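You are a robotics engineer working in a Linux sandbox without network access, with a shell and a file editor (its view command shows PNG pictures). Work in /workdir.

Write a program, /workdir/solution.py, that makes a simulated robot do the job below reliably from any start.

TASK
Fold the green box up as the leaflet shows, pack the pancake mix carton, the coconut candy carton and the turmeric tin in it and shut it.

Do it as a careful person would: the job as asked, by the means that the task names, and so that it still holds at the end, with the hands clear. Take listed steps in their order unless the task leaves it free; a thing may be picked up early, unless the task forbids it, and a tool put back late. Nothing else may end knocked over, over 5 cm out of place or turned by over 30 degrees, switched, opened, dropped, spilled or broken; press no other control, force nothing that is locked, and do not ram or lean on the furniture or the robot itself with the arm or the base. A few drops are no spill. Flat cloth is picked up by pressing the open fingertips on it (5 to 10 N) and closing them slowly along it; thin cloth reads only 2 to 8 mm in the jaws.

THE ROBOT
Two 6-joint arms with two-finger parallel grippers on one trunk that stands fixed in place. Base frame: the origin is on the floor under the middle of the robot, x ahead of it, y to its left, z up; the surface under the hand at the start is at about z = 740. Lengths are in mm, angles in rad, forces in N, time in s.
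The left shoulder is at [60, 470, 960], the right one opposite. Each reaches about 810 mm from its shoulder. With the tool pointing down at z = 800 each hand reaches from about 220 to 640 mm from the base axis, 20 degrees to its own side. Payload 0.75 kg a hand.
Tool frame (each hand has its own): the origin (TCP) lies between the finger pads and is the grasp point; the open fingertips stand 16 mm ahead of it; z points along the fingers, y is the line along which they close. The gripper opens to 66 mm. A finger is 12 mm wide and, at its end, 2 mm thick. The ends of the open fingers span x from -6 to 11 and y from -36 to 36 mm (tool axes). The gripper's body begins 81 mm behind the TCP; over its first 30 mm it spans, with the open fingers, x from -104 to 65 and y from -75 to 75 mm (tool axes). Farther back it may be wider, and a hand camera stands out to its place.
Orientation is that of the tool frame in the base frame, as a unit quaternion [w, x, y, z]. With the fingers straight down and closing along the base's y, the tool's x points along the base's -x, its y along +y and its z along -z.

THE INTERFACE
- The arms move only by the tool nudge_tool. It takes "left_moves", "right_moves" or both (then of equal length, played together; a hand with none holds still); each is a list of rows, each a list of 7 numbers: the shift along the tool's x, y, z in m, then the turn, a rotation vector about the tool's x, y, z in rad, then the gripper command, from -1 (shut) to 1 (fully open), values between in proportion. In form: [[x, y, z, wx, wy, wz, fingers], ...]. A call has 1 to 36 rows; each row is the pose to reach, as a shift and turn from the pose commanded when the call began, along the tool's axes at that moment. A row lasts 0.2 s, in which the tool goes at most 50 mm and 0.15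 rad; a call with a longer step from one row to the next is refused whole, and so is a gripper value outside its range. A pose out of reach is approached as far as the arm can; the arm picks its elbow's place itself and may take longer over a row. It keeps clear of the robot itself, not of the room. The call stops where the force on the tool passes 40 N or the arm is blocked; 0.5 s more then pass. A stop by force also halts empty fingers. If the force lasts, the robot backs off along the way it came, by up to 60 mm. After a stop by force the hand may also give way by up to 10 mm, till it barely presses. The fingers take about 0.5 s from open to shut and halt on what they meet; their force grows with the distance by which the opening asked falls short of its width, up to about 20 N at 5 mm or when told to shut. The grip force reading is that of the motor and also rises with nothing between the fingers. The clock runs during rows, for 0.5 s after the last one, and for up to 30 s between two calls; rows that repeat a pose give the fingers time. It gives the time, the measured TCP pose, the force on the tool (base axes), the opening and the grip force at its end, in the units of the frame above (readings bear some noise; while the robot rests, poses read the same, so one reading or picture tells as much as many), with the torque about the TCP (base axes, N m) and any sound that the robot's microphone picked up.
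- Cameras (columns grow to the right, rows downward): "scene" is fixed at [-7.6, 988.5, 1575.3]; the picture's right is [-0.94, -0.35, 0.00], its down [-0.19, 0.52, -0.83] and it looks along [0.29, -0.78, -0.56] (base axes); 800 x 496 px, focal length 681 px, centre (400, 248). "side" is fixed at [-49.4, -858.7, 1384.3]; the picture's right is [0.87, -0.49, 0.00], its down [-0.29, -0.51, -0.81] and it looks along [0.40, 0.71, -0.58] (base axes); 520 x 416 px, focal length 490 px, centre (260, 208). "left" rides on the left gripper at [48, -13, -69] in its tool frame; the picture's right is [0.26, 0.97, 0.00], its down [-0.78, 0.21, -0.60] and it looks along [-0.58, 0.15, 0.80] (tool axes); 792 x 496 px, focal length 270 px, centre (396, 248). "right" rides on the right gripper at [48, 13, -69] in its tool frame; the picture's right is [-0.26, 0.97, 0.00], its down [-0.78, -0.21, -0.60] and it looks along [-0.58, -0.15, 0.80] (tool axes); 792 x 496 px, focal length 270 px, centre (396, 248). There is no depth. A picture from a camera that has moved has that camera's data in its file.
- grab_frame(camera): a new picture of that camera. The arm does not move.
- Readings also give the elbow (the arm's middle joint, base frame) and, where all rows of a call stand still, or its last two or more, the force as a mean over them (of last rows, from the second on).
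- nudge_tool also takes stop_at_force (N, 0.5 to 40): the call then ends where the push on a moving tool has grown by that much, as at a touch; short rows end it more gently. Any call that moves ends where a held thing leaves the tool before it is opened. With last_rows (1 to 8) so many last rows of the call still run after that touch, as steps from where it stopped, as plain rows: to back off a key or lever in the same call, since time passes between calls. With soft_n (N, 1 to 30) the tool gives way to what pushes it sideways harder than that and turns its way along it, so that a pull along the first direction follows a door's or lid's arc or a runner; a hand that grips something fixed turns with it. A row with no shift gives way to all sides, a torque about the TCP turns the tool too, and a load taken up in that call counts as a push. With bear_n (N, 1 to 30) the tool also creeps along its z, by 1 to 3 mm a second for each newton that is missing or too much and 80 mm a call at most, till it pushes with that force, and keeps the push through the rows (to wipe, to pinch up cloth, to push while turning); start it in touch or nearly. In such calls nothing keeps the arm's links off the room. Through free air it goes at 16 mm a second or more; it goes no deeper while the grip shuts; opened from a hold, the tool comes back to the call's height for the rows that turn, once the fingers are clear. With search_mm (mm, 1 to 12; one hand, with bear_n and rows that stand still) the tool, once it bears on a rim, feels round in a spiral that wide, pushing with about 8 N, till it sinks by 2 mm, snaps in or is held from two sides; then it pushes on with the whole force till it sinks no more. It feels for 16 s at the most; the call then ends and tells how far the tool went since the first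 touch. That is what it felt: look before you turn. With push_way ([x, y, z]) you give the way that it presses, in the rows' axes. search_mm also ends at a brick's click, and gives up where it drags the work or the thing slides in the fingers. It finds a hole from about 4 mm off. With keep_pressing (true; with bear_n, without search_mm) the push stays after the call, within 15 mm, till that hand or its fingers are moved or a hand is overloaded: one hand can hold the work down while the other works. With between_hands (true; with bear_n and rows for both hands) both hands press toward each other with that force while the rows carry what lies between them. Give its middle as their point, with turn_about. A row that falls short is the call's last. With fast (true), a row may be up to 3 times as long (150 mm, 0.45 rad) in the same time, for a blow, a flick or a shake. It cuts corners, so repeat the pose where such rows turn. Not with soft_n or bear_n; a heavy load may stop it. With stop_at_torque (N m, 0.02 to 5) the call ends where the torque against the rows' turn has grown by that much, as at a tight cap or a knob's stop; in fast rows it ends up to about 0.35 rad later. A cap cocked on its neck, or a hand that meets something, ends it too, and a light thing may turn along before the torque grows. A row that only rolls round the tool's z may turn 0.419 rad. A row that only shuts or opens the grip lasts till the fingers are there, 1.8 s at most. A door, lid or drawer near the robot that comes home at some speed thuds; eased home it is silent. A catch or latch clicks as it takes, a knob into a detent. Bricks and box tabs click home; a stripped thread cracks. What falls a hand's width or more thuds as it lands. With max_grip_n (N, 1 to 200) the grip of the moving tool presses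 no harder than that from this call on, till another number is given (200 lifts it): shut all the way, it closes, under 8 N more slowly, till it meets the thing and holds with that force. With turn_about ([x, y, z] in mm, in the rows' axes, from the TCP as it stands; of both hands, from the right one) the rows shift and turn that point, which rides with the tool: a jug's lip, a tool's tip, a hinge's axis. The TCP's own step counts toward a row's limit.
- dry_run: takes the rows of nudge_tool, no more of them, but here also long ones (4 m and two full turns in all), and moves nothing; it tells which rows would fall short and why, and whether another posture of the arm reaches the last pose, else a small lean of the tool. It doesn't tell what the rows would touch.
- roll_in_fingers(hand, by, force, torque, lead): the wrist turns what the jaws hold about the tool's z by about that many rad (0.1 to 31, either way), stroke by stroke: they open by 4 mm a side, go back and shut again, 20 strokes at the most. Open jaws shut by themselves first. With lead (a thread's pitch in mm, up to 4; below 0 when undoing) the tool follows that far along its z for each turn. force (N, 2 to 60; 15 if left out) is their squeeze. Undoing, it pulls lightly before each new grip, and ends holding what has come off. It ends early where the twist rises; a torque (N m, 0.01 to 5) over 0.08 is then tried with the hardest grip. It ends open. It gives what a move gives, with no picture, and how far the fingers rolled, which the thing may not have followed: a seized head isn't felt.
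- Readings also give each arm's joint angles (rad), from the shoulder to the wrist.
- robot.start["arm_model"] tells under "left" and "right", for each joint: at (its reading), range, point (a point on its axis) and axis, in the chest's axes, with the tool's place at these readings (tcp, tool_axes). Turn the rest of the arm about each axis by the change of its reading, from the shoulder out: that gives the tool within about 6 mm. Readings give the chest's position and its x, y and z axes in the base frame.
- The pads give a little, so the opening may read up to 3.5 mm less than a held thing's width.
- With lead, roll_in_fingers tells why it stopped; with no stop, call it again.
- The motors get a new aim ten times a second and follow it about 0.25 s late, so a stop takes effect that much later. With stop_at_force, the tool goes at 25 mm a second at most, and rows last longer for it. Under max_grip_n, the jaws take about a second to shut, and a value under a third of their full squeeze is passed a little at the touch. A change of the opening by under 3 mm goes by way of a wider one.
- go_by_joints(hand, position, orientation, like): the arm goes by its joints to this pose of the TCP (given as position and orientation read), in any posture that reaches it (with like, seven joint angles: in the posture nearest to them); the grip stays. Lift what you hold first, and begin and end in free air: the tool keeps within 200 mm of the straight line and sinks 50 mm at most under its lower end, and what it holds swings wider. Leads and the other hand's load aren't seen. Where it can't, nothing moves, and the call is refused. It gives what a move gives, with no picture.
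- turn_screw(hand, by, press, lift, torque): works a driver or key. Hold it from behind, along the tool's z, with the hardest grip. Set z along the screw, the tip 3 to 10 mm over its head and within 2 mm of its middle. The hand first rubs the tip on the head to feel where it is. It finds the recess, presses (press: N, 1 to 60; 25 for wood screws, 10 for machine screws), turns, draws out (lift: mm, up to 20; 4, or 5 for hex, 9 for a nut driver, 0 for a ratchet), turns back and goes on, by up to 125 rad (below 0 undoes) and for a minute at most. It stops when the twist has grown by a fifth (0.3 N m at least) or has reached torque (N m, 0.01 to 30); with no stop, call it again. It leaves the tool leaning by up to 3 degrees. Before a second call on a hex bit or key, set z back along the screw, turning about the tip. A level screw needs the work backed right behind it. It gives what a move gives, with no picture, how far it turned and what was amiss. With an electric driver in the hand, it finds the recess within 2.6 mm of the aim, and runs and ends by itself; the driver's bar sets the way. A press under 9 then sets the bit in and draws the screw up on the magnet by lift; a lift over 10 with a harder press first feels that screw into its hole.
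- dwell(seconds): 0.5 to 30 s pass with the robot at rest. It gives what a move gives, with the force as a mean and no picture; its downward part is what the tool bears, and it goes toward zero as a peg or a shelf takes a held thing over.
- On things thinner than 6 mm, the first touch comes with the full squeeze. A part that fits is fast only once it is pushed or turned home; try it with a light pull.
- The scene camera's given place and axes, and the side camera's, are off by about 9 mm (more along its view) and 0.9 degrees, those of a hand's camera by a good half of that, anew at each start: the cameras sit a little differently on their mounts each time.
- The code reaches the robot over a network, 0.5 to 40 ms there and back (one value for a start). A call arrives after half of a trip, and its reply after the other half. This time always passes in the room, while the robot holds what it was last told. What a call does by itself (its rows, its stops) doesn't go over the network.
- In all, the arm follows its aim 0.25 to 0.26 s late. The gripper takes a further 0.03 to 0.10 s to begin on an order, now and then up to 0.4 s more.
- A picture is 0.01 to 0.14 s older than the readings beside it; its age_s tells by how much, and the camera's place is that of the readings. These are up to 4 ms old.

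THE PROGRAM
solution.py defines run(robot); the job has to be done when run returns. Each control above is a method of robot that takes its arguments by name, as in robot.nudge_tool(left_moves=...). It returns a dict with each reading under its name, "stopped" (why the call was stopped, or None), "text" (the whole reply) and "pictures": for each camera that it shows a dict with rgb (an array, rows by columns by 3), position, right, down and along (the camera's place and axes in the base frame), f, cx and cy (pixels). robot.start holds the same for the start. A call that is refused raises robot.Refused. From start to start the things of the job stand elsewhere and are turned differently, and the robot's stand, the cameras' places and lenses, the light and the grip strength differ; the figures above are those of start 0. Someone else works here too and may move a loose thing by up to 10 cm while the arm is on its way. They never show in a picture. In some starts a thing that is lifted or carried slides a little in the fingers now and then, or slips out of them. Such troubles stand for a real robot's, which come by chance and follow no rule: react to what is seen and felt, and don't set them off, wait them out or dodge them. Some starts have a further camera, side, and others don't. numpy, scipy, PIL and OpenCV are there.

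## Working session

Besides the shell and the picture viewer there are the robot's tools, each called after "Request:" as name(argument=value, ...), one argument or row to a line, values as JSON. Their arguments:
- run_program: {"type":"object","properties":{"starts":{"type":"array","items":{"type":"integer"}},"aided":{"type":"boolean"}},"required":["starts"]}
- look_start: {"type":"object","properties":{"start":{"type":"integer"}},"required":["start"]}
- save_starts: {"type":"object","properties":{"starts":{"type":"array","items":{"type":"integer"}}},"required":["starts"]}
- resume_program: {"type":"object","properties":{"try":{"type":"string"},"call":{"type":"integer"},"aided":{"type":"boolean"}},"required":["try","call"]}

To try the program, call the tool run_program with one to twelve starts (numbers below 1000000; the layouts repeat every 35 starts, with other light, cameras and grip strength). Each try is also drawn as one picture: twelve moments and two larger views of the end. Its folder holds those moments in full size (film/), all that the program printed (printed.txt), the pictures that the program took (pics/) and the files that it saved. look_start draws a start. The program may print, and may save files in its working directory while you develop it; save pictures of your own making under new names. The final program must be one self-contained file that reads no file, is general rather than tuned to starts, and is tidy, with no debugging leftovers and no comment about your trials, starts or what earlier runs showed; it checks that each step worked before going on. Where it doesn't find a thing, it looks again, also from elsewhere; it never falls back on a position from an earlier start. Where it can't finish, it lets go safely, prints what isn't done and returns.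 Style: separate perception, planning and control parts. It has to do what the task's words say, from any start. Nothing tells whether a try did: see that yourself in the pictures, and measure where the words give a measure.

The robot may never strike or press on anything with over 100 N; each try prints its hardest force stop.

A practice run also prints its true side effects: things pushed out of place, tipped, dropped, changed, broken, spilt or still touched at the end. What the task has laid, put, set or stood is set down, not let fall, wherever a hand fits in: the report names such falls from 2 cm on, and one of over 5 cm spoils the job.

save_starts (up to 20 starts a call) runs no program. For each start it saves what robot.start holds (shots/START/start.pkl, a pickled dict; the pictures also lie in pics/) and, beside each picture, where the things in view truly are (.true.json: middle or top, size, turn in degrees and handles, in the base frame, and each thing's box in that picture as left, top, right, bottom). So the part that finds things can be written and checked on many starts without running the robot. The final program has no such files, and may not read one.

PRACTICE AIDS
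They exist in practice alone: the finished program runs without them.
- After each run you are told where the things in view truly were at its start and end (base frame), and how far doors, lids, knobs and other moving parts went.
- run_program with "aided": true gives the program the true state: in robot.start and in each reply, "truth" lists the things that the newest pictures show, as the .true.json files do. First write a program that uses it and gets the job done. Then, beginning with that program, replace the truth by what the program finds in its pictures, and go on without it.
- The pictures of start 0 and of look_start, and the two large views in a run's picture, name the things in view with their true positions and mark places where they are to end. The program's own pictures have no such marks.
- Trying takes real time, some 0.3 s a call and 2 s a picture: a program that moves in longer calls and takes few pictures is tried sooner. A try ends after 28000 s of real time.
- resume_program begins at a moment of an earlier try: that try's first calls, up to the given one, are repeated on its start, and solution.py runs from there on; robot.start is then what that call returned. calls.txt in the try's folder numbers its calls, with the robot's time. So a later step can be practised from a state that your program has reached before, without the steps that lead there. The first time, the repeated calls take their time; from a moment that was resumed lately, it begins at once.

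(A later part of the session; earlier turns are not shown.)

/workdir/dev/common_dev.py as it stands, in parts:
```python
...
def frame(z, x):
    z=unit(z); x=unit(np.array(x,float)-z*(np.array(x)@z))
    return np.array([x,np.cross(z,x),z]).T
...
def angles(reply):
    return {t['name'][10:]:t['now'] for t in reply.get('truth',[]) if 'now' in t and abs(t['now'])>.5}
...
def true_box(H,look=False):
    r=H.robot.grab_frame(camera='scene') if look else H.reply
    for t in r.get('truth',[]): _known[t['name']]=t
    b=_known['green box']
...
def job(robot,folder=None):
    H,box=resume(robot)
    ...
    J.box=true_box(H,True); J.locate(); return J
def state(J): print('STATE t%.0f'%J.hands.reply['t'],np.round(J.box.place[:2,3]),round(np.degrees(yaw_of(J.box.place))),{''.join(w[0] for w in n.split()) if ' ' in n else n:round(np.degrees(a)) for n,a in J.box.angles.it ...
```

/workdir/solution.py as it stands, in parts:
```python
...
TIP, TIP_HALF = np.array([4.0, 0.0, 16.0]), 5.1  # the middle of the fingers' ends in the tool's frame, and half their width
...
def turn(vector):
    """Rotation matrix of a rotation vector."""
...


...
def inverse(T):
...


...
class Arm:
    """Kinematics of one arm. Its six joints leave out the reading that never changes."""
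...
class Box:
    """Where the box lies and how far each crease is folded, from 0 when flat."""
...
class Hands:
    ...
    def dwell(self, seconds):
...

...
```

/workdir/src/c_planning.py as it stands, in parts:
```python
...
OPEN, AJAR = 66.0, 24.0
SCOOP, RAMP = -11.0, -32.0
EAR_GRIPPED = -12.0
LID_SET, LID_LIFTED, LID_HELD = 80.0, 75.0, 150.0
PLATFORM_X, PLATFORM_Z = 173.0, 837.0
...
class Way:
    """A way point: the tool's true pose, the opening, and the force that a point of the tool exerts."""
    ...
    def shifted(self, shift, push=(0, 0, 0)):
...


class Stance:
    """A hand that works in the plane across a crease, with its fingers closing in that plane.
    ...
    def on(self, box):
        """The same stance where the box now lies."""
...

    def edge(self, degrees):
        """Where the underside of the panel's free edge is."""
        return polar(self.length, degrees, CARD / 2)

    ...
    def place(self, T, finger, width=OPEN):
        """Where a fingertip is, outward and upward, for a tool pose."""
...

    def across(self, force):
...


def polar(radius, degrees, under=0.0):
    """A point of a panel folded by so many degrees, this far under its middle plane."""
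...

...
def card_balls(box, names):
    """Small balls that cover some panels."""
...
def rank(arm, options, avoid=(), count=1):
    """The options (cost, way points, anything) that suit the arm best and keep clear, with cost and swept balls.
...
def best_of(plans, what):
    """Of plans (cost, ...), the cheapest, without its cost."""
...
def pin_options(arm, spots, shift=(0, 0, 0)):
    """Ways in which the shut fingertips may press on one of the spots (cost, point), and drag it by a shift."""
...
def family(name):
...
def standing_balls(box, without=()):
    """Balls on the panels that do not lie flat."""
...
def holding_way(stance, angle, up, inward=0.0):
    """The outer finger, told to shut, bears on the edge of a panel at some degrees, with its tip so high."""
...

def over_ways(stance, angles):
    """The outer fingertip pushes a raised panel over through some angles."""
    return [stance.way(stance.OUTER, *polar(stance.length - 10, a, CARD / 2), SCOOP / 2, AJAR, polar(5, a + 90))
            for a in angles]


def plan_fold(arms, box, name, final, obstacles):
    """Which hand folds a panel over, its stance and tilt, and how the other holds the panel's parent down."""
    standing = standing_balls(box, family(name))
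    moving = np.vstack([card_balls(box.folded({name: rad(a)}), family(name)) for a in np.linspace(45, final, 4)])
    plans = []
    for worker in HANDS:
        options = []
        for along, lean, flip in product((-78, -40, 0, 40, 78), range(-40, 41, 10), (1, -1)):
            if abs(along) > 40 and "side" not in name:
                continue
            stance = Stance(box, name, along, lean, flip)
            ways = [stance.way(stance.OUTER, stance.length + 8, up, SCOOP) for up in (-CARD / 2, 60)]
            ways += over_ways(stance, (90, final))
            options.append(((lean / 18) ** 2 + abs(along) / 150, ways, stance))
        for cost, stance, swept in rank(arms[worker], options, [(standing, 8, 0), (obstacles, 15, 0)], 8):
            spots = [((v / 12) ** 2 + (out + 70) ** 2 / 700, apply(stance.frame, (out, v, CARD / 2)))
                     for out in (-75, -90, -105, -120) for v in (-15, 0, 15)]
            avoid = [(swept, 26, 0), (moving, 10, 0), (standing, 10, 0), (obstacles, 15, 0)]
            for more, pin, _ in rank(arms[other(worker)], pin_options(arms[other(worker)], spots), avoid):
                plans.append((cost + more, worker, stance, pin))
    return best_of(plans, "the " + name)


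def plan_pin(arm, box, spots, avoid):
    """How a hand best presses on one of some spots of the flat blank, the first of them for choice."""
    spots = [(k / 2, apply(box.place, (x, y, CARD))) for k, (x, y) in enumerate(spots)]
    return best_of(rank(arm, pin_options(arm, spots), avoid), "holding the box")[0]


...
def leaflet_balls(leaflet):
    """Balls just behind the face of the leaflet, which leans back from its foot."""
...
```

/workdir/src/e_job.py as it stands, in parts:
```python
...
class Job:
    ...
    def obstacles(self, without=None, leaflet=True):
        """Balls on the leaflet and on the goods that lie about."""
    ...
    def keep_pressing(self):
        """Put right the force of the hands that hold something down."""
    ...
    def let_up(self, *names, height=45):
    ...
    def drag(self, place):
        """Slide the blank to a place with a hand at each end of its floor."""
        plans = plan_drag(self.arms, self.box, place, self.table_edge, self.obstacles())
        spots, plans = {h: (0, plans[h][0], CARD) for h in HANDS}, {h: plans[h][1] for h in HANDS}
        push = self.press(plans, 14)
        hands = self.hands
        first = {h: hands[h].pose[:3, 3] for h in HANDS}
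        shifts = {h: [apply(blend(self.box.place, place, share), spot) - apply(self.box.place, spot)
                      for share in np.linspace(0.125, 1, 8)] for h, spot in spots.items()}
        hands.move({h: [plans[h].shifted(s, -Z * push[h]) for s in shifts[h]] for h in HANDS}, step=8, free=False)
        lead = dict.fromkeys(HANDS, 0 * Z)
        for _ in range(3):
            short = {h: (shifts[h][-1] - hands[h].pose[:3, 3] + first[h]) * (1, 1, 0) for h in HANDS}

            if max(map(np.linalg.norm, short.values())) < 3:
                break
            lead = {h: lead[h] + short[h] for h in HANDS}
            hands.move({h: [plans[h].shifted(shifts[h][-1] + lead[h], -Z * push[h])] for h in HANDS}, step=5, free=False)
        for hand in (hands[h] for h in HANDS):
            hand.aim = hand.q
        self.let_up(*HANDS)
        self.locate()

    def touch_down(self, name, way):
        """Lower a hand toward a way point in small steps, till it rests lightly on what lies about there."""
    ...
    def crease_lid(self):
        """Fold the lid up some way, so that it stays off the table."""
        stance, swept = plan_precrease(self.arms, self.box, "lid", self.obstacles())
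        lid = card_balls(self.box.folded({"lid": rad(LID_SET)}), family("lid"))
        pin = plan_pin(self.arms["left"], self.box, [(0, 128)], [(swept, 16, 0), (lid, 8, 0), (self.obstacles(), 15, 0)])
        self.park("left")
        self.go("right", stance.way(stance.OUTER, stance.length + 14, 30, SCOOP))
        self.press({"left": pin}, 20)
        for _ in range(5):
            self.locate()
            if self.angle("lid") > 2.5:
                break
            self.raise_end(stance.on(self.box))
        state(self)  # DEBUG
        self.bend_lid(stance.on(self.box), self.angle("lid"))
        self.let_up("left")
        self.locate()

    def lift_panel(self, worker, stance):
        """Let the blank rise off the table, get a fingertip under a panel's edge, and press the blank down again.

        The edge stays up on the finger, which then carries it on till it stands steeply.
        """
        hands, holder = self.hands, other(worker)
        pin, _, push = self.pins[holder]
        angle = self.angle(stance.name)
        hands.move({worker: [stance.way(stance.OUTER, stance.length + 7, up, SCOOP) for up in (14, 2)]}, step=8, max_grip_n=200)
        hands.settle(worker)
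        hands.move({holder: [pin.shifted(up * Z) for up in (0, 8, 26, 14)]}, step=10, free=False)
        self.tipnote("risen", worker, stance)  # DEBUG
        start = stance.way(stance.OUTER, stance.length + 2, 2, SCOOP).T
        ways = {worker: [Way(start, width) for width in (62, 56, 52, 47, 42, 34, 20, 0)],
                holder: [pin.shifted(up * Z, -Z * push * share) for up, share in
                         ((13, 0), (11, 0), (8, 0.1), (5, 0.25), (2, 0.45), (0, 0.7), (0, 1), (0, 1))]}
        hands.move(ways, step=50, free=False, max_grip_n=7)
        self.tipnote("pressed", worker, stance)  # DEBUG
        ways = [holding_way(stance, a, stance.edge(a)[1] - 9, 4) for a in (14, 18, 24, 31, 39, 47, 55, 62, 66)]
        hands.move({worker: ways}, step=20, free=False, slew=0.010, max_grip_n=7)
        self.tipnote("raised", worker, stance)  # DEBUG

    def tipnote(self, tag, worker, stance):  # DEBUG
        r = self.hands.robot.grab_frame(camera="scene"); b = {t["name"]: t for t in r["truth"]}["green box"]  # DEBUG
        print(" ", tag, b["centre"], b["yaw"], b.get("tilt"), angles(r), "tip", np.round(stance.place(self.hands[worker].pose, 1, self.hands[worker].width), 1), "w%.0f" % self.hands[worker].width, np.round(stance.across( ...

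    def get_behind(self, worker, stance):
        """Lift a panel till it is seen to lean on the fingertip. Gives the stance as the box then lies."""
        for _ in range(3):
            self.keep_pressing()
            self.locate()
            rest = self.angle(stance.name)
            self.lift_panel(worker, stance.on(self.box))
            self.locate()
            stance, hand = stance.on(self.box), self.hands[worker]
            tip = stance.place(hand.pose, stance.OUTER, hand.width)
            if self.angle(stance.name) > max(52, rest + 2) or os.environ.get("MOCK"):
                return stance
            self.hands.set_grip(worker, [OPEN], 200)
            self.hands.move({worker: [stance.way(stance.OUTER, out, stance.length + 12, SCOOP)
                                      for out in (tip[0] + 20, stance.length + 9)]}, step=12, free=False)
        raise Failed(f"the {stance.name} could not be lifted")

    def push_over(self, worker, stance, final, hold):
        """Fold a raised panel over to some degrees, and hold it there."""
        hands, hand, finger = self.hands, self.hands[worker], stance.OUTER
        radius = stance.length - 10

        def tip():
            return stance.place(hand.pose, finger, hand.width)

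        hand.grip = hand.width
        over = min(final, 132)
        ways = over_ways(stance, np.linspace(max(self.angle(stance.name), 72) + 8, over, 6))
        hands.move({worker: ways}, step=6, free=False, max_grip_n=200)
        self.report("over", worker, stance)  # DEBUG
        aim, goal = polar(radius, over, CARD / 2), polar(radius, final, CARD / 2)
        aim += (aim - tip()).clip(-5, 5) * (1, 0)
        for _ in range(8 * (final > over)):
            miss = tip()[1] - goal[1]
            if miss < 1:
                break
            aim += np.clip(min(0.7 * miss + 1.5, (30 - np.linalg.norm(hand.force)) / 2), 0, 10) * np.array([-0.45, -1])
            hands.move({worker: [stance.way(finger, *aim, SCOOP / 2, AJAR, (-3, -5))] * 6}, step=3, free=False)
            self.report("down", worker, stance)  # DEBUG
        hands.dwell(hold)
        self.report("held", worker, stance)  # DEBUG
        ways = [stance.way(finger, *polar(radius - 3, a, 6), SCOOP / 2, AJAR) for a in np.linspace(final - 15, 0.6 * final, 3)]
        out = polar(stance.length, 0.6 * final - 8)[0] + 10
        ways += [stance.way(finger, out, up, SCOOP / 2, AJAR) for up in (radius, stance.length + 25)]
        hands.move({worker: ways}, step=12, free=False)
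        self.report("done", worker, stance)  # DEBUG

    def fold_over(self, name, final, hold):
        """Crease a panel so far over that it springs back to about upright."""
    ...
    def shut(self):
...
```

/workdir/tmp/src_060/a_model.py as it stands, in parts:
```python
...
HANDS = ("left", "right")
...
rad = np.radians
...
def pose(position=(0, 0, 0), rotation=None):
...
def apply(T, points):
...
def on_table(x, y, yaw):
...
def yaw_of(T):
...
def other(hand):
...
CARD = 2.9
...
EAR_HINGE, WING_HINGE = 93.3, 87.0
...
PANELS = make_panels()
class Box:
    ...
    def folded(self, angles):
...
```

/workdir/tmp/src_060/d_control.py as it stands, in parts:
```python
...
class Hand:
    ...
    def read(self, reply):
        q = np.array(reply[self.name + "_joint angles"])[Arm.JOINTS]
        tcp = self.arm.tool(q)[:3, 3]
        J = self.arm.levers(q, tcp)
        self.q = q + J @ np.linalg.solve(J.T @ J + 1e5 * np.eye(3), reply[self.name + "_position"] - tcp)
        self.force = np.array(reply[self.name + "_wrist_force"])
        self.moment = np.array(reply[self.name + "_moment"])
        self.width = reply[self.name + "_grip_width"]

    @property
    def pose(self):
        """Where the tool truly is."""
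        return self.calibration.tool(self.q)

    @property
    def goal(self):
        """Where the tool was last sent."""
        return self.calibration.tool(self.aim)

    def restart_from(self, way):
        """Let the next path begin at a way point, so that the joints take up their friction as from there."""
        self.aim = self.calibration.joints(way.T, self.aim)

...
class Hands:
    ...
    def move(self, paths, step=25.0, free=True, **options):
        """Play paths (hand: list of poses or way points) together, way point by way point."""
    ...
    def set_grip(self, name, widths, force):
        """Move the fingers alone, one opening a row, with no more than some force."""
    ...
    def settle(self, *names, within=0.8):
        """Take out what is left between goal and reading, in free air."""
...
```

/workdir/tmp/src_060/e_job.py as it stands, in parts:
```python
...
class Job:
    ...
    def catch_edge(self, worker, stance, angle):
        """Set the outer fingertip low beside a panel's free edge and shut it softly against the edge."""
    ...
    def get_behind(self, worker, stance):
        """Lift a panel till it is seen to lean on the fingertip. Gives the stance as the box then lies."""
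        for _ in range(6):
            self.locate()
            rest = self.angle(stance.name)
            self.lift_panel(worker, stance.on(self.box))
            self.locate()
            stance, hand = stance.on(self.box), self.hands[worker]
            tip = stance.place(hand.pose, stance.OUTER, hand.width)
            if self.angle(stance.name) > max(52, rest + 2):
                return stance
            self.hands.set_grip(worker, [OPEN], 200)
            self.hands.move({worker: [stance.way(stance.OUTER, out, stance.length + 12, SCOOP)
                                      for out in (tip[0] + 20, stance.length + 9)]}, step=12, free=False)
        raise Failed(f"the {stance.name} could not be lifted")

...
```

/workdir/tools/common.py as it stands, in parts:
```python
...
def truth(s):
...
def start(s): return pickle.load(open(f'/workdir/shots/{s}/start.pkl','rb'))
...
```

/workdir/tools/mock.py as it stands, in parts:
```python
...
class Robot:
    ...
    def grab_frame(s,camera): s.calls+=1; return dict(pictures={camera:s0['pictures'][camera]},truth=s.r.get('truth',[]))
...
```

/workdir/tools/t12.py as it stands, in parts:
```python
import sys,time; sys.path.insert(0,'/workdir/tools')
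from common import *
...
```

```bash
cd /workdir
python3 - <<'EOF'
p='src/c_planning.py'; s=open(p).read()
s=s.replace('''def over_ways(''','''def levering_ways(stance, low, steps):
    """The outer finger, told to shut, carries an ear up by its outer edge, and then the side by that ear.

    Each step gives the side's and the ear's degrees.
    """
    ways = []
    for side, ear in steps:
        along, above = polar(EAR_LEVER, ear)
        out, up = polar(stance.length, side, -above)
        shift = stance.frame[:3, 1] * np.sign(stance.along) * (along - EAR_LEVER)
        way = stance.way(stance.OUTER, out + 1 - side / 8, up + low, SCOOP).shifted(shift, -2 * stance.frame[:3, 0])
        ways.append(Way(way.T, 0.0, way.push, way.at))
    return ways


def over_ways(''')
s=s.replace("EAR_GRIPPED = -12.0\n","EAR_GRIPPED, EAR_LEVER = -12.0, 31.0\nLEVER_STEPS = ((0.5, 1.5), (1.5, 4), (3, 8), (5, 14), (6, 22), (7, 32), (8, 43), (10, 55), (16, 62), (24, 65), (33, 65), (42, 65))\n")
a=s.index('def plan_fold'); b=s.index('def plan_pin')
s=s[:a]+'''def ear_stance(box, stance):
    """Of a stance near one end of a side, the like one at that end's ear."""
    return Stance(box, stance.name, np.sign(stance.along) * (EAR_HINGE + EAR_LEVER), stance.lean, stance.flip)


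def plan_fold(arms, box, name, final, obstacles):
    """Which hand folds a panel over, its stance, and how the other holds the panel's parent down."""
    standing = standing_balls(box, family(name))
    moving = np.vstack([card_balls(box.folded({name: rad(a)}), family(name)) for a in np.linspace(45, final, 4)])
    plans, eared = [], "side" in name
    for worker in HANDS:
        options = []
        for along, lean, flip in product((-74, 74) if eared else (-35, 0, 35), range(-40, 41, 10), (1, -1)):
            stance = Stance(box, name, along, lean, flip)
            ways = [stance.way(stance.OUTER, stance.length + 8, up, SCOOP) for up in (-CARD / 2, 60)]
            ways += over_ways(stance, (90, final))
            if eared:
                ways = levering_ways(ear_stance(box, stance), 0, LEVER_STEPS[::11]) + ways
            options.append(((lean / 18) ** 2 + abs(along) / 150, ways, stance))
        for cost, stance, swept in rank(arms[worker], options, [(standing, 8, 0), (obstacles, 15, 0)], 8):
            line = 14 * np.sign(stance.along) * eared
            spots = [((v / 12) ** 2 + (out + 70) ** 2 / 700, apply(stance.frame, (out, line + v, CARD / 2)))
                     for out in (-75, -90, -105, -120) for v in (-15, 0, 15) if not eared or v * line <= 0]
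            avoid = [(swept, 24, 0), (moving, 10, 0), (standing, 10, 0), (obstacles, 15, 0)]
            for more, pin, _ in rank(arms[other(worker)], pin_options(arms[other(worker)], spots), avoid):
                plans.append((cost + more, worker, stance, pin))
    return best_of(plans, "the " + name)


'''+s[b:]
open(p,'w').write(s)

p='src/e_job.py'; s=open(p).read()
s=s.replace("    def lift_panel(self, worker, stance):","""    def catch_edge(self, worker, stance, force):
        \"\"\"Set the outer fingertip on the table beside a flat edge and shut it softly against that. Gives its height.\"\"\"
        hands, hand = self.hands, self.hands[worker]
        hands.move({worker: [stance.way(stance.OUTER, stance.length + 9, 9, SCOOP)]}, max_grip_n=200)
        hands.settle(worker)
        way = stance.way(stance.OUTER, stance.length + 5, -CARD / 2, SCOOP)
        self.touch_down(worker, way)
        give = stance.across(hand.give(way.at, stance.frame[:3, 0] * (force + 4)))
        sink, T = max((5 + give[0]) * np.sin(rad(-SCOOP)) + give[1], 0) + 1, hand.goal
        ways = [Way(pose(-Z * sink * share) @ T, width) for share, width in ((0.3, OPEN), (0.55, 56), (0.8, 46), (1, 34), (1, 0), (1, 0), (1, 0))]
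        hands.move({worker: ways}, step=50, free=False, max_grip_n=force)
        self.tipnote("caught", worker, stance)  # DEBUG
        return stance.place(hand.pose, stance.OUTER, hand.width)[1] - np.sin(rad(-SCOOP)) * (OPEN - hand.width) / 2

    def lever_side(self, worker, stance):
        \"\"\"Crease a flat side by one of its ears, which is far easier to lift, so that it stays off the table.\"\"\"
        hands, hand = self.hands, self.hands[worker]
        low = self.catch_edge(worker, stance, 6)
        hand.restart_from(levering_ways(stance, low - 7, [(0, 0)])[0])
        ways = [levering_ways(stance, low - slack, [(0, 0)])[0] for slack in (5, 3.5, 2, 1)]
        hands.move({worker: ways + levering_ways(stance, low, LEVER_STEPS[:7])}, step=20, free=False, slew=0.010, max_grip_n=6)
        self.tipnote("ear up", worker, stance)  # DEBUG
        hands.move({worker: levering_ways(stance, low, LEVER_STEPS[7:])}, step=5, free=False, max_grip_n=10)
        self.tipnote("levered", worker, stance)  # DEBUG
        hands.set_grip(worker, [OPEN], 200)
        hands.move({worker: [stance.way(stance.OUTER, out, 66, SCOOP) for out in (40, stance.length + 9)]}, step=12, free=False)

    def lift_panel(self, worker, stance):
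        \"\"\"Get a fingertip well under a raised edge and carry it on till it stands steeply.\"\"\"
        hands, hand, angle = self.hands, self.hands[worker], self.angle(stance.name)
        out, up = stance.edge(angle)
        low = max(up - 11, 1.5)
        hands.move({worker: [stance.way(stance.OUTER, out + beside, height, SCOOP) for beside, height in ((12, 62), (10, low + 8), (5, low))]},
                   step=12, free=False, max_grip_n=200)
        hands.set_grip(worker, [0.0] * 5, 6)
        self.tipnote("deep", worker, stance)  # DEBUG
        ways = [holding_way(stance, a, stance.edge(a)[1] + max(low - up, -9), 4) for a in np.linspace(angle, 66, 10)]
        hands.move({worker: ways}, step=20, free=False, slew=0.010, max_grip_n=7)
        self.tipnote("raised", worker, stance)  # DEBUG

    def press_onto(self, worker, stance):""")
s=s.replace("""            rest = self.angle(stance.name)
            self.lift_panel(worker, stance.on(self.box))
""","""            rest = self.angle(stance.name)
            if rest < 7:
                self.lever_side(worker, ear_stance(self.box, stance))
                continue
            self.lift_panel(worker, stance.on(self.box))
""").replace("""        for _ in range(3):
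            self.keep_pressing()""","""        for _ in range(6):
            self.keep_pressing()""")
s=s.replace("""np.round(self.hands[other(worker)].force))  # DEBUG

    def get_behind""","""np.round(self.hands[other(worker)].force))  # DEBUG

    def get_behind""")
s=s.replace("""        r = self.hands.robot.grab_frame(camera="scene"); b = {t["name"]: t for t in r["truth"]}["green box"]  # DEBUG
        print(" ", tag, b["centre"], b["yaw"], b.get("tilt"), angles(r), "tip",""","""        b = true_box(self.hands); stance = stance.on(b)  # DEBUG
        print(" ", tag, np.round(b.place[:2, 3]), round(np.degrees(yaw_of(b.place))), short(b, 0.01), "tip",""")
open(p,'w').write(s)
p='dev/common_dev.py'; s=open(p).read()
s+='''
def short(b,least=.03): return ' '.join('%s=%.0f'%(''.join(w[0] for w in n.split()) if ' ' in n else n,np.degrees(a)) for n,a in b.angles.items() if abs(a)>least)
'''
open(p,'w').write(s)
EOF
cat > dev/e27.py <<'EOF'
def run(robot):
    J=job(robot,'060_start25'); H=J.hands
    J.places['turmeric tin']=on_table(320,400,0); J.places['coconut candy carton']=on_table(460,420,0)
    state(J)
    rep=Job.report
    Job.report=lambda s,t,*a:rep(s,t,*a) if t in('held',) else None
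    for name in ('far side','near side'):
        try: J.fold_over(name,158,5)
        except Failed as e: print('FAIL',e); J.hands.set_grip('left',[40],200); J.hands.set_grip('right',[40],200); J.let_up(*HANDS); J.locate()
        state(J)
EOF
tools/build.sh dev/common_dev.py dev/e27.py; cd tmp; N=60 python3 ../tools/mock.py ../runs/060_start25 83 2>&1 | cut -c1-200 | grep -v "^  caught\|^  ear\|^  lev"
```

```text
MOCK unreachable left
MOCK unreachable left
MOCK unreachable left
MOCK unreachable left
MOCK unreachable left
MOCK unreachable left
MOCK unreachable left
MOCK unreachable left
== far side right -74 30 1 pin [-90.   1.   1.] [ 0.62 -0.41 -0.67]
MOCK unreachable left
MOCK unreachable left
MOCK unreachable left
MOCK unreachable left
MOCK unreachable left
MOCK unreachable left
MOCK unreachable left
MOCK unreachable left
MOCK unreachable left
MOCK unreachable left
MOCK unreachable left
MOCK unreachable left
MOCK unreachable left
MOCK unreachable left
MOCK unreachable left
MOCK unreachable left
FAIL the far side could not be lifted
STATE t115 [395.  13.] 170 {}
  plan the near side 10.6
== near side right -74 -30 1 pin [-105.  -14.    1.] [-0.06 -0.64 -0.77]
FAIL the near side could not be lifted
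STATE t115 [395.  13.] 170 {}

mock time 412 calls 415
```

Request:
resume_program(
  try="060_start25",
  call=83,
  aided=true,
)

```text
start 25: the program ran to its end; ended at 290 s after 102 calls; force stops 0; side effects: none; picture: runs/063_start25/film.png
truly, at the start (base frame, mm): green box middle [373.0, -59.0, 741.0], turned 165.0 degrees; pancake mix carton middle [463.0, -484.0, 752.0], turned -158.0 degrees; green box inside top [372.0, -60.0, 743.0], turned 165.0 degrees; coconut candy carton middle [448.0, 234.0, 750.0], turned 4.0 degrees; turmeric tin middle [314.0, 267.0, 751.0], turned -145.0 degrees; green box back wall middle [340.0, -177.0, 741.0], turned to -0.0 degrees (shut 90.0, open 0.0); green box left back ear middle [454.0, -208.0, 741.0], turned to 0.0 degrees (shut 90.0, open 0.0); green box right front ear middle [292.0, 91.0, 741.0], turned to -0.0 degrees (shut 90.0, open 0.0); green box wall top middle [413.0, 89.0, 741.0], turned to -0.0 degrees (shut 90.0, open 0.0); green box lid middle [308.0, -291.0, 741.0], turned to 0.0 degrees (shut 90.0, open 0.0); green box inner wall middle [421.0, 117.0, 741.0], turned to -0.0 degrees (shut 90.0, open 0.0); green box front wall middle [405.0, 60.0, 741.0], turned to -0.0 degrees (shut 90.0, open 0.0); green box left lid wing middle [411.0, -323.0, 741.0], turned to 0.0 degrees (shut 90.0, open 0.0); green box right back ear middle [226.0, -145.0, 741.0], turned to 0.0 degrees (shut 90.0, open 0.0); green box left side middle [486.0, -90.0, 741.0], turned to 0.0 degrees (shut 90.0, open 0.0); green box right side middle [259.0, -27.0, 741.0], turned to 0.0 degrees (shut 90.0, open 0.0)
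truly, at the end (base frame, mm): green box middle [402.0, 6.0, 741.0], turned 169.0 degrees; pancake mix carton middle [463.0, -484.0, 752.0], turned -158.0 degrees; green box inside top [401.0, 5.0, 743.0], turned 169.0 degrees; coconut candy carton middle [460.0, 418.0, 750.0], turned 1.0 degrees; turmeric tin middle [323.0, 398.0, 751.0], turned -145.0 degrees; green box right front ear middle [330.0, 142.0, 771.0], turned to 26.1 degrees (shut 90.0, open 0.0); green box front wall middle [425.0, 127.0, 742.0], turned to 0.0 degrees (shut 90.0, open 0.0); green box wall top middle [431.0, 157.0, 742.0], turned to 0.5 degrees (shut 90.0, open 0.0); green box right side middle [297.0, 27.0, 763.0], turned to 54.6 degrees (shut 90.0, open 0.0); green box inner wall middle [437.0, 186.0, 742.0], turned to -0.0 degrees (shut 90.0, open 0.0); green box left front ear middle [530.0, 106.0, 763.0], turned to 0.2 degrees (shut 90.0, open 0.0); green box left side middle [507.0, -14.0, 763.0], turned to 53.3 degrees (shut 90.0, open 0.0); green box back wall middle [378.0, -115.0, 741.0], turned to 0.0 degrees (shut 90.0, open 0.0); green box right back ear middle [273.0, -93.0, 763.0], turned to 0.3 degrees (shut 90.0, open 0.0); green box left back ear middle [471.0, -127.0, 773.0], turned to 34.4 degrees (shut 90.0, open 0.0); leaflet middle [705.0, -20.0, 873.0], turned -81.0 degrees
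truly, parts that move: green box back wall turns from 90 (shut) to 0 (open) degrees: -0 at the start, -0 to 0.2 on the way, 0 at the end; green box left back ear turns from 90 (shut) to 0 (open) degrees: 0 at the start, 0 to 83.2 on the way, 34.4 at the end; green box right front ear turns from 90 (shut) to 0 (open) degrees: -0 at the start, -0 to 39.1 on the way, 26.1 at the end; green box wall top turns from 90 (shut) to 0 (open) degrees: -0 at the start, -0 to 0.5 on the way, 0.5 at the end; green box lid turns from 90 (shut) to 0 (open) degrees: 0 at the start, -0.2 to 0 on the way, -0 at the end; green box inner wall turns from 90 (shut) to 0 (open) degrees: -0 at the start, -0 to -0 on the way, -0 at the end; green box front wall turns from 90 (shut) to 0 (open) degrees: -0 at the start, -0.1 to 1 on the way, 0 at the end; green box left lid wing turns from 90 (shut) to 0 (open) degrees: 0 at the start, 0 to 0.1 on the way, 0.1 at the end
resumed at 114.80_412.1_-84.4.pkl off 0.30
STATE t115 [395.  13.] 170 {}
  plan the far side 9.5
== far side right -74 30 1 pin [-90.   1.   1.] [ 0.62 -0.41 -0.67]
  caught [394.  13.] 170  tip [49.9  1.3] w20 [7. 4.] [ 0. -0. 23.]
  ear up [389.  13.] 167 fs=14 fbe=46 tip [44.7 35.3] w14 [ 6. -3.] [-0.  0. 24.]
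  levered [389.  14.] 167 front=1 fs=1 fbe=19 tip [-8.4 59.7] w0 [ 4. -0.] [ 1.  0. 24.]
  caught [391.  13.] 168 front=1 fbe=18 tip [50.   0.8] w47 [-9. 16.] [-0. -1. 24.]
  ear up [390.  12.] 167 front=1 fs=18 fbe=45 tip [39.9 25.7] w42 [ 3. -4.] [-0.  1. 24.]
  levered [387.  16.] 168 front=1 fs=54 fbe=65 tip [ 2.8 47.7] w30 [ 7. -8.] [-2.  0. 24.]
  deep [387.  16.] 168 front=1 fs=36 fbe=41 tip [39.  11.8] w22 [4. 3.] [ 0. -1. 24.]
stopped: stopped in row 7 (right hand): the held thing left the tool; the commanded pose is now the measured one [array([-0.7,  1.2,  2.6]), array([-3.3, -2.2,  0.1])]
stopped: stopped in row 4 (right hand): the held thing left the tool; the commanded pose is now the measured one [array([ 0. , -0.2,  5.4]), array([-3.7, -2.5, -2.1])]
  raised [381.  17.] 168 fs=80 fbe=34 tip [ 6.9 37.4] w3 [ 9. -6.] [ 1. -2. 19.]
held tip [-0.8 16.2] r,u 16.3 -0.1 F [13. 11.] ang 93.1 [-20.  -2.]
STATE t208 [358.  21.] 167 {'fs': 54, 'fbe': 34}
  plan the near side 20.4
== near side left -74 40 1 pin [-105.    1.    1.] [ 0.07  0.74 -0.67]
  caught [359.  20.] 167 front=1 nw=1 fs=54 fbe=34 tip [52.4  0.1] w47 [10. 16.] [-1. -1. 19.]
  ear up [363.  19.] 166 ns=7 nfe=39 nw=1 fs=54 fbe=34 tip [50.1 27. ] w41 [ 9. -2.] [-1.  0. 18.]
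  levered [369.  16.] 166 ns=15 nfe=26 nw=1 fs=54 fbe=34 tip [-4.7 60.5] w0 [2. 1.] [-1. -1. 19.]
  deep [373.  14.] 167 ns=15 nfe=26 nw=1 fs=53 fbe=34 tip [50.6  2.7] w38 [8. 3.] [ 1.  0. 23.]
  raised [373.  14.] 167 ns=76 nfe=26 nw=1 fs=53 fbe=34 tip [13.3 41. ] w27 [ 5. -4.] [-0. -0. 22.]
held tip [ 0.  17.3] r,u 17.2 -1.3 F [14. 10.] ang 94.4 [-26.   5.]
STATE t290 [400.   4.] 168 {'ns': 55, 'nfe': 26, 'fs': 53, 'fbe': 34}
```

```bash
cd /workdir
python3 - <<'EOF'
p='src/c_planning.py'; s=open(p).read()
s=s.replace('''def ear_stance(''','''def sweeping_ways(stance, rolls):
    """The outer fingertip holds a side upright while the wrist rolls by some degrees, so that the other finger sweeps the ear outward."""
    R = stance.way(stance.OUTER, 0, 0, 0).T[:3, :3]
    inward, endward = -stance.frame[:3, 0], stance.frame[:3, 1] * np.sign(stance.along)
    sense, tip = np.sign(np.cross(inward, endward) @ R[:, 2]), TIP + Y * stance.flip * 24
    ways = []
    for roll in rolls:
        rolled = R @ turn(Z * sense * rad(roll))
        point = apply(stance.frame, (5 + 6 * np.sin(rad(roll)), 0, stance.length - 12))
        ways.append(Way(pose(point - rolled @ tip, rolled), 48.0, 4 * inward, tip))
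    return ways


def ear_stance(''')
s=s.replace("""        for along, lean, flip in product((-74, 74) if eared else (-35, 0, 35), range(-40, 41, 10), (1, -1)):
            stance = Stance(box, name, along, lean, flip)
""","""        for along, lean, flip in product((-76, 76) if eared else (-35, 0, 35), range(-40, 41, 10), (1, -1)):
            if eared and along * lean > 0:
                continue
            stance = Stance(box, name, along, lean, flip)
""")
s=s.replace("""                ways = levering_ways(ear_stance(box, stance), 0, LEVER_STEPS[::11]) + ways
""","""                ways = levering_ways(ear_stance(box, stance), 0, LEVER_STEPS[::10]) + ways + sweeping_ways(stance, (45, 90))
""")
s=s.replace("EAR_LEVER = -12.0, 31.0","EAR_LEVER = -12.0, 28.0").replace("((0.5, 1.5), (1.5, 4), (3, 8), (5, 14), (6, 22), (7, 32), (8, 43), (10, 55), (16, 62), (24, 65), (33, 65), (42, 65))","((0.5, 1.5), (1.5, 4), (3, 8), (5, 14), (7, 22), (10, 32), (13, 42), (18, 49), (24, 52), (30, 52), (36, 52))")
open(p,'w').write(s)
p='src/e_job.py'; s=open(p).read()
s=s.replace("""        over = min(final, 132)
""","""        over = min(final, 132)
        if "side" in stance.name:
            hands.move({worker: sweeping_ways(stance, np.linspace(0, 90, 7))}, step=20, free=False, max_grip_n=200)
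            hands.dwell(1)
            self.tipnote("swept", worker, stance)  # DEBUG
            hands.move({worker: sweeping_ways(stance, np.linspace(75, 0, 6))}, step=20, free=False)
            self.tipnote("back", worker, stance)  # DEBUG
""").replace("np.linspace(max(self.angle(stance.name), 72) + 8, over, 6)","np.linspace(88, over, 6)")
s=s.replace("step=5, free=False, max_grip_n=10)","step=5, free=False, max_grip_n=7)")
open(p,'w').write(s)
EOF
tools/build.sh dev/common_dev.py dev/e27.py; cd tmp; cat > /tmp/t.py <<'EOF'
import sys; sys.path.insert(0,'/workdir'); sys.path.insert(0,'/workdir/tools')
import solution as S, common, numpy as np, time
from solution import *
s0=common.start(0); arms={h:Arm(h,s0) for h in HANDS}
b=Box(on_table(390,15,rad(172)))
for lean in (30,-30):
  st=Stance(b,'far side',-76,lean,1); T=st.way(1,50,0,0).T; print(lean,apply(inverse(b.place),T[:3,3]).round(),(inverse(b.place)@T)[:3,2].round(2))
for x,y,yaw,foot in [(390,15,172,560),(380,15,172,544),(390,15,180,600),(390,-30,172,600),(390,60,172,600),(410,15,172,600),(390,15,164,600),(390,15,188,600)]:
    b=Box(on_table(x,y,rad(yaw))); ob=leaflet_balls(on_table(foot,0,0)); print(x,y,yaw,foot)
    for n in ('far side','near side'):
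        t=time.time()
        try:
            w,st,pin=plan_fold(arms,b,n,158,ob); print('     ',w,st.along,st.lean,st.flip,np.round(apply(inverse(st.frame)@pin.T,pin.at)),round(time.time()-t,1))
        except Failed as e: print(e)
        b=b.folded({n:rad(92),n.replace('side','front ear'):rad(-30),n.replace('side','back ear'):rad(-30)})
EOF
python3 /tmp/t.py
```

```text
30 [-108.   83.   16.] [ 0.   -0.5  -0.87]
-30 [-108.   76.   20.] [-0.    0.5  -0.87]
390 15 172 560
  plan the far side 9.8
      right -76 30 1 [-90.   1.   1.] 1.7
  plan the near side 14.2
      left -76 30 1 [-120.    1.    1.] 1.5
380 15 172 544
  plan the far side 10.0
      right -76 30 1 [-90.   1.   1.] 1.6
  plan the near side 14.0
      left -76 30 1 [-120.    1.    1.] 1.7
390 15 180 600
  plan the far side 11.1
      left 76 -30 -1 [-105.   -1.    1.] 1.3
  plan the near side 22.2
      left -76 30 1 [-120.    1.    1.] 2.0
390 -30 172 600
  plan the far side 9.7
      right -76 30 1 [-105.    1.    1.] 1.3
  plan the near side 13.4
      left -76 30 -1 [-120.    1.    1.] 1.7
390 60 172 600
  plan the far side 11.2
      right -76 30 1 [-90.   1.   1.] 1.2
  plan the near side 15.9
      left -76 30 1 [-105.    1.    1.] 1.4
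410 15 172 600
  plan the far side 10.5
      right -76 30 1 [-90.   1.   1.] 1.0
  plan the near side 14.6
      left -76 30 1 [-120.    1.    1.] 2.0
390 15 164 600
  plan the far side 9.2
      right -76 30 1 [-90.   1.   1.] 1.6
  plan the near side 12.8
      left -76 30 1 [-105.    1.    1.] 1.6
390 15 188 600
  plan the far side 9.6
      left 76 -30 -1 [-105.   -1.    1.] 1.3
  plan the near side 13.6
      right 76 -30 1 [-120.   -1.    1.] 1.7
```

Request:
resume_program(
  try="060_start25",
  call=83,
  aided=true,
)

```text
start 25: the program ran to its end; ended at 320 s after 115 calls; force stops 0; side effects: none; picture: runs/064_start25/film.png
truly, at the start (base frame, mm): green box middle [373.0, -59.0, 741.0], turned 165.0 degrees; pancake mix carton middle [463.0, -484.0, 752.0], turned -158.0 degrees; green box inside top [372.0, -60.0, 743.0], turned 165.0 degrees; coconut candy carton middle [448.0, 234.0, 750.0], turned 4.0 degrees; turmeric tin middle [314.0, 267.0, 751.0], turned -145.0 degrees; green box back wall middle [340.0, -177.0, 741.0], turned to -0.0 degrees (shut 90.0, open 0.0); green box left back ear middle [454.0, -208.0, 741.0], turned to 0.0 degrees (shut 90.0, open 0.0); green box right front ear middle [292.0, 91.0, 741.0], turned to -0.0 degrees (shut 90.0, open 0.0); green box wall top middle [413.0, 89.0, 741.0], turned to -0.0 degrees (shut 90.0, open 0.0); green box lid middle [308.0, -291.0, 741.0], turned to 0.0 degrees (shut 90.0, open 0.0); green box inner wall middle [421.0, 117.0, 741.0], turned to -0.0 degrees (shut 90.0, open 0.0); green box front wall middle [405.0, 60.0, 741.0], turned to -0.0 degrees (shut 90.0, open 0.0); green box left lid wing middle [411.0, -323.0, 741.0], turned to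 0.0 degrees (shut 90.0, open 0.0); green box right back ear middle [226.0, -145.0, 741.0], turned to 0.0 degrees (shut 90.0, open 0.0); green box left side middle [486.0, -90.0, 741.0], turned to 0.0 degrees (shut 90.0, open 0.0); green box right side middle [259.0, -27.0, 741.0], turned to 0.0 degrees (shut 90.0, open 0.0)
truly, at the end (base frame, mm): green box middle [399.0, 11.0, 742.0], turned 169.0 degrees; pancake mix carton middle [463.0, -484.0, 752.0], turned -158.0 degrees; green box inside top [399.0, 9.0, 743.0], turned 169.0 degrees; coconut candy carton middle [460.0, 418.0, 750.0], turned 1.0 degrees; turmeric tin middle [323.0, 398.0, 751.0], turned -145.0 degrees; green box right front ear middle [322.0, 148.0, 769.0], turned to -24.8 degrees (shut 90.0, open 0.0); green box front wall middle [423.0, 132.0, 742.0], turned to 0.1 degrees (shut 90.0, open 0.0); green box left front ear middle [526.0, 107.0, 768.0], turned to -30.6 degrees (shut 90.0, open 0.0); green box wall top middle [429.0, 161.0, 742.0], turned to 0.3 degrees (shut 90.0, open 0.0); green box left side middle [489.0, -6.0, 768.0], turned to 91.5 degrees (shut 90.0, open 0.0); green box right side middle [311.0, 28.0, 768.0], turned to 92.6 degrees (shut 90.0, open 0.0); green box inner wall middle [434.0, 190.0, 742.0], turned to -0.0 degrees (shut 90.0, open 0.0); green box back wall middle [376.0, -110.0, 742.0], turned to -0.0 degrees (shut 90.0, open 0.0); green box left back ear middle [473.0, -127.0, 768.0], turned to -15.6 degrees (shut 90.0, open 0.0); green box right back ear middle [273.0, -84.0, 769.0], turned to -32.7 degrees (shut 90.0, open 0.0); leaflet middle [705.0, -20.0, 873.0], turned -81.0 degrees
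truly, parts that move: green box back wall turns from 90 (shut) to 0 (open) degrees: -0 at the start, -0 to 0.2 on the way, -0 at the end; green box left back ear turns from 90 (shut) to 0 (open) degrees: 0 at the start, -51.2 to 81.9 on the way, -15.6 at the end; green box right front ear turns from 90 (shut) to 0 (open) degrees: -0 at the start, -50.8 to 35.5 on the way, -24.8 at the end; green box wall top turns from 90 (shut) to 0 (open) degrees: -0 at the start, -0 to 0.5 on the way, 0.3 at the end; green box lid turns from 90 (shut) to 0 (open) degrees: 0 at the start, -0.2 to 0 on the way, -0.2 at the end; green box inner wall turns from 90 (shut) to 0 (open) degrees: -0 at the start, -0 to -0 on the way, -0 at the end; green box front wall turns from 90 (shut) to 0 (open) degrees: -0 at the start, -0 to 0.5 on the way, 0.1 at the end; green box left lid wing turns from 90 (shut) to 0 (open) degrees: 0 at the start, 0 to 0.1 on the way, 0.1 at the end
resumed at 114.80_412.1_-84.4.pkl off 0.30
STATE t115 [395.  13.] 170 {}
  plan the far side 9.5
== far side right -76 30 1 pin [-90.   1.   1.] [ 0.62 -0.41 -0.67]
  caught [394.  13.] 170  tip [50.8  1.4] w18 [9. 6.] [ 0. -1. 22.]
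  ear up [388.  14.] 167 fs=17 fbe=47 tip [42.9 35.5] w16 [11. -3.] [-2. -0. 23.]
  levered [388.  14.] 167 fs=7 fbe=20 tip [ 2.5 52.2] w0 [ 3. -2.] [ 0. -0. 22.]
  caught [390.  12.] 168 fs=1 fbe=17 tip [49.9  0.9] w47 [-8. 14.] [-0.  1. 22.]
stopped: stopped in row 11 (right hand): the held thing left the tool; the commanded pose is now the measured one [array([-0.6,  1.1,  4.9]), array([-3.3, -1.1, -0.9])]
  ear up [388.  13.] 167 fs=28 fbe=41 tip [33.6 28.1] w31 [ 6. -4.] [ 1. -2. 20.]
  levered [388.  14.] 167 fs=47 fbe=54 tip [15.  40.8] w31 [ 9. -8.] [ 0. -1. 24.]
  deep [388.  14.] 167 fs=24 fbe=40 tip [44.4  6.2] w28 [6. 4.] [ 0. -1. 22.]
  raised [387.  14.] 167 fs=87 fbe=24 tip [ 3.1 36.9] w4 [11. -2.] [-1. -2. 23.]
  swept [387.  13.] 167 fs=89 fbe=-42 tip [14.7 42.8] w49 [-0.  3.] [-0. -0. 22.]
  back [387.  13.] 167 fs=84 fbe=-6 tip [ 6.1 37.8] w49 [ 3. -4.] [ 1. -1. 23.]
held tip [-32.6  18.3] r,u 37.3 -2.4 F [ 3. 21.] ang 154.3 [0. 0.]
STATE t218 [387.  14.] 167 {'fs': 92, 'ffe': -31, 'fbe': -16}
  plan the near side 13.2
== near side left -76 30 1 pin [-120.    1.    1.] [ 0.1   0.63 -0.77]
  caught [390.  13.] 167 fs=92 ffe=-31 fbe=-16 tip [53.  -0.3] w37 [13. 16.] [-3. -4. 20.]
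  ear up [394.  12.] 167 ns=11 nfe=36 fs=92 ffe=-31 fbe=-16 tip [47.4 26.5] w32 [10.  0.] [ 2. -1. 20.]
  levered [395.  11.] 167 ns=16 nfe=24 fs=92 ffe=-31 fbe=-16 tip [-0.3 57.3] w0 [ 0. -2.] [ 2. -2. 21.]
  deep [397.  10.] 167 ns=15 nfe=24 fs=92 ffe=-31 fbe=-16 tip [51.2  3.3] w35 [8. 3.] [ 3. -1. 20.]
  raised [397.  10.] 167 ns=92 nfe=24 fs=92 ffe=-31 fbe=-16 tip [ 1.1 45.8] w4 [ 4. -0.] [ 4.  1. 18.]
  swept [397.  10.] 167 ns=90 nfe=-32 fs=92 ffe=-31 fbe=-16 tip [13.4 46.6] w48 [-1. -2.] [ 2. -1. 19.]
  back [397.  10.] 167 ns=87 nfe=-6 fs=92 ffe=-31 fbe=-16 tip [ 5.4 38.9] w48 [5. 2.] [ 2. -2. 20.]
held tip [-36.9  18.4] r,u 41.2 -1.1 F [16. 23.] ang 155.0 [-1.  2.]
STATE t320 [397.   9.] 168 {'ns': 93, 'nfe': -25, 'nbe': -33, 'fs': 92, 'ffe': -31, 'fbe': -16}
```

```bash
cd /workdir
cat dev/e20.py; python3 - <<'EOF'
import sys; sys.path.insert(0,'tools')
import common
print(common.truth(12).get('leaflet'))
EOF
tail -5 runs/049_start12/printed.txt | cut -c1-250; sed -n '470,480p' runs/049_start12/calls.txt; ls runs/049_start12
```

```text
def run(robot):
    J=job(robot); state(J)
    M=os.environ.get('MOCK')
    if M: Job.get_behind=lambda s,w,st:(s.lift_panel(w,st),st)[1];Job.locate=lambda s:None
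    for n,a in (('far wing',164),('near wing',164),('flap',110)):
        J.fold_over(n,a,5 if a>130 else 2); state(J)
        if M: J.box=J.box.folded({n:rad(.6*(a-10))})
    J.park('right')
    J.tow(on_table(385,30,np.pi)); state(J)
    if M: J.box.place=on_table(385,30,np.pi)
    J.shut()
    J.park('left'); J.park('right'); J.hands.dwell(5); J.locate(); state(J)
None
    self.push_over(worker, self.get_behind(worker, stance), final, hold)
                           ~~~~~~~~~~~~~~~^^^^^^^^^^^^^^^^
  File "solution.py", line 1182, in get_behind
    raise Failed(f"the {stance.name} could not be lifted")
<run_path>.Failed: the far wing could not be lifted
470 796.9 s nudge_tool
471 801.7 s nudge_tool
472 803.0 s nudge_tool
473 804.4 s nudge_tool
474 807.7 s nudge_tool
475 808.9 s nudge_tool
476 810.4 s nudge_tool
477 810.5 s grab_frame
478 813.5 s nudge_tool
479 817.2 s nudge_tool
480 824.6 s nudge_tool
calls.txt
film
film.png
pics
printed.txt
solution.py
```

```bash
cd /workdir
python3 - <<'EOF'
p='src/e_job.py'; s=open(p).read()
s=s.replace("""            if rest < 7:
                self.lever_side(worker, ear_stance(self.box, stance))
                continue
            self.lift_panel(worker, stance.on(self.box))
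""","""            if rest < 7 and "side" in stance.name:
                self.lever_side(worker, ear_stance(self.box, stance))
                continue
            (self.press_onto if rest < 7 else self.lift_panel)(worker, stance.on(self.box))
""")
s=s.replace("""        hands.move({worker: ways + levering_ways(stance, low, LEVER_STEPS[:7])}, step=20, free=False, slew=0.010, max_grip_n=6)
        self.tipnote("ear up", worker, stance)  # DEBUG
        hands.move({worker: levering_ways(stance, low, LEVER_STEPS[7:])}, step=5, free=False, max_grip_n=7)
        self.tipnote("levered", worker, stance)  # DEBUG
""","""        ways += levering_ways(stance, low, LEVER_STEPS if self.angle(stance.ear) > 8 else LEVER_STEPS[:7])
        hands.move({worker: ways}, step=20, free=False, slew=0.010, max_grip_n=6)
        self.tipnote("levered", worker, stance)  # DEBUG
""")
s=s.replace("""        angle = self.angle(stance.name)
        hands.move({worker: [stance.way(stance.OUTER, stance.length + 7""","""        hands.move({worker: [stance.way(stance.OUTER, stance.length + 7""")
s=s.replace('''[(swept, 16, 0), (lid, 8, 0), (self.obstacles(), 15, 0)])''','''[(swept, 16, 0), (lid, 8, 0), (standing_balls(self.box), 4, 0), (self.obstacles(), 15, 0)])''').replace("[(0, 128)]","[(0, 128), (0, 136)]")
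open(p,'w').write(s)
p='src/c_planning.py'; s=open(p).read()
s=s.replace('''    def edge(self, degrees):''','''    @property
    def ear(self):
        """The nearer ear of the side that is worked on."""
        return self.name.replace("side", "back ear" if self.along * PANELS[self.name].axis[1] < 0 else "front ear")

    def edge(self, degrees):''')
open(p,'w').write(s)
EOF
cat > dev/e28.py <<'EOF'
def run(robot):
    J=job(robot); state(J)
    M=os.environ.get('MOCK')
    rep=Job.report
    Job.report=lambda s,t,*a:rep(s,t,*a) if t in('held','raised','up') else None
    J.crease_lid(); state(J)
    for n,a in (('far wing',164),('near wing',164),('flap',104)):
        J.box=J.box.folded({'lid':0,'back':0})
        J.fold_over(n,a,5 if a>130 else 2); state(J)
        if M: J.box=J.box.folded({n:rad(.6*(a-10))})
EOF
tools/build.sh dev/common_dev.py dev/e28.py; cd tmp; N=90 python3 ../tools/mock.py ../runs/049_start12 476 2>&1 | cut -c1-200 | grep -v "MOCK"
```

```text
resumed at 810.40_387.5_-379.5.pkl off 0.00
STATE t810 [385. 160.] -179 {'front': 90, 'top': 93, 'inner': 86, 'ns': 90, 'nbe': 90, 'fs': 90, 'fbe': 90}
  plan lifting the lid 1.0
  plan holding the box 1.3
STATE t810 [385. 160.] -179 {'front': 90, 'top': 93, 'inner': 86, 'ns': 90, 'nbe': 90, 'fs': 90, 'fbe': 90}
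up tip [ 37.2 202.7] r,u 37.2 202.7 F [ 0. -0.] ang -0.0 [0. 0.]
STATE t810 [385. 160.] -179 {'front': 90, 'top': 93, 'inner': 86, 'ns': 90, 'nbe': 90, 'fs': 90, 'fbe': 90}
  plan the far wing 8.0
== far wing right 0 20 1 pin [-90.  15.   1.] [ 0.61 -0.42 -0.67]
  risen [385. 160.] -179 front=90 top=93 inner=86 ns=90 nbe=90 fs=90 fbe=90 tip [49.8  2.3] w66 [ 1. -0.] [-0. -0. -2.]
  pressed [385. 160.] -179 front=90 top=93 inner=86 ns=90 nbe=90 fs=90 fbe=90 tip [17.1 29.8] w0 [ 1. -0.] [-0. -0. -2.]
  raised [385. 160.] -179 front=90 top=93 inner=86 ns=90 nbe=90 fs=90 fbe=90 tip [-10.9  51.4] w0 [ 1. -0.] [-0. -0. -2.]
held tip [-31.6   2.7] r,u -31.6 2.7 F [ 1. -0.] ang 0.0 [0. 0.]
STATE t810 [385. 160.] -179 {'front': 90, 'top': 93, 'inner': 86, 'ns': 90, 'nbe': 90, 'fs': 90, 'fbe': 90}
  plan the near wing 7.8
== near wing left -35 20 -1 pin [-90.  15.   1.] [-0.11  0.63 -0.77]
  risen [385. 160.] -179 front=90 top=93 inner=86 ns=90 nbe=90 fs=90 fbe=90 tip [47.7  8.1] w66 [ 0. -2.] [ 1. -0. -0.]
  pressed [385. 160.] -179 front=90 top=93 inner=86 ns=90 nbe=90 fs=90 fbe=90 tip [18.4  4.8] w0 [ 0. -2.] [ 1. -0. -0.]
  raised [385. 160.] -179 front=90 top=93 inner=86 ns=90 nbe=90 fs=90 fbe=90 tip [-9.3 40.1] w0 [ 0. -2.] [ 1. -0. -0.]
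held tip [-20.4   6.5] r,u -20.4 6.5 F [ 0. -2.] ang 0.1 [0. 0.]
STATE t810 [385. 160.] -179 {'front': 90, 'top': 93, 'inner': 86, 'ns': 90, 'nbe': 90, 'fs': 90, 'fbe': 90, 'fw': 92}
  plan the flap 4.4
== flap right 0 0 1 pin [-105.   -0.    1.] [ 0.07 -0.64 -0.77]
  risen [385. 160.] -179 front=90 top=93 inner=86 ns=90 nbe=90 fs=90 fbe=90 tip [51.1  1.8] w66 [ 0. -0.] [-0. -0. -2.]
  pressed [385. 160.] -179 front=90 top=93 inner=86 ns=90 nbe=90 fs=90 fbe=90 tip [11.9  8.9] w0 [ 0. -0.] [-0. -0. -2.]
  raised [385. 160.] -179 front=90 top=93 inner=86 ns=90 nbe=90 fs=90 fbe=90 tip [-15.2  43.4] w0 [ 0. -0.] [-0. -0. -2.]
held tip [-13.5  36.3] r,u -13.5 36.3 F [ 0. -0.] ang 0.0 [0. 0.]
STATE t810 [385. 160.] -179 {'front': 90, 'top': 93, 'inner': 86, 'ns': 90, 'nbe': 90, 'nw': 92, 'fs': 90, 'fbe': 90, 'fw': 92}

mock time 274 calls 228
```

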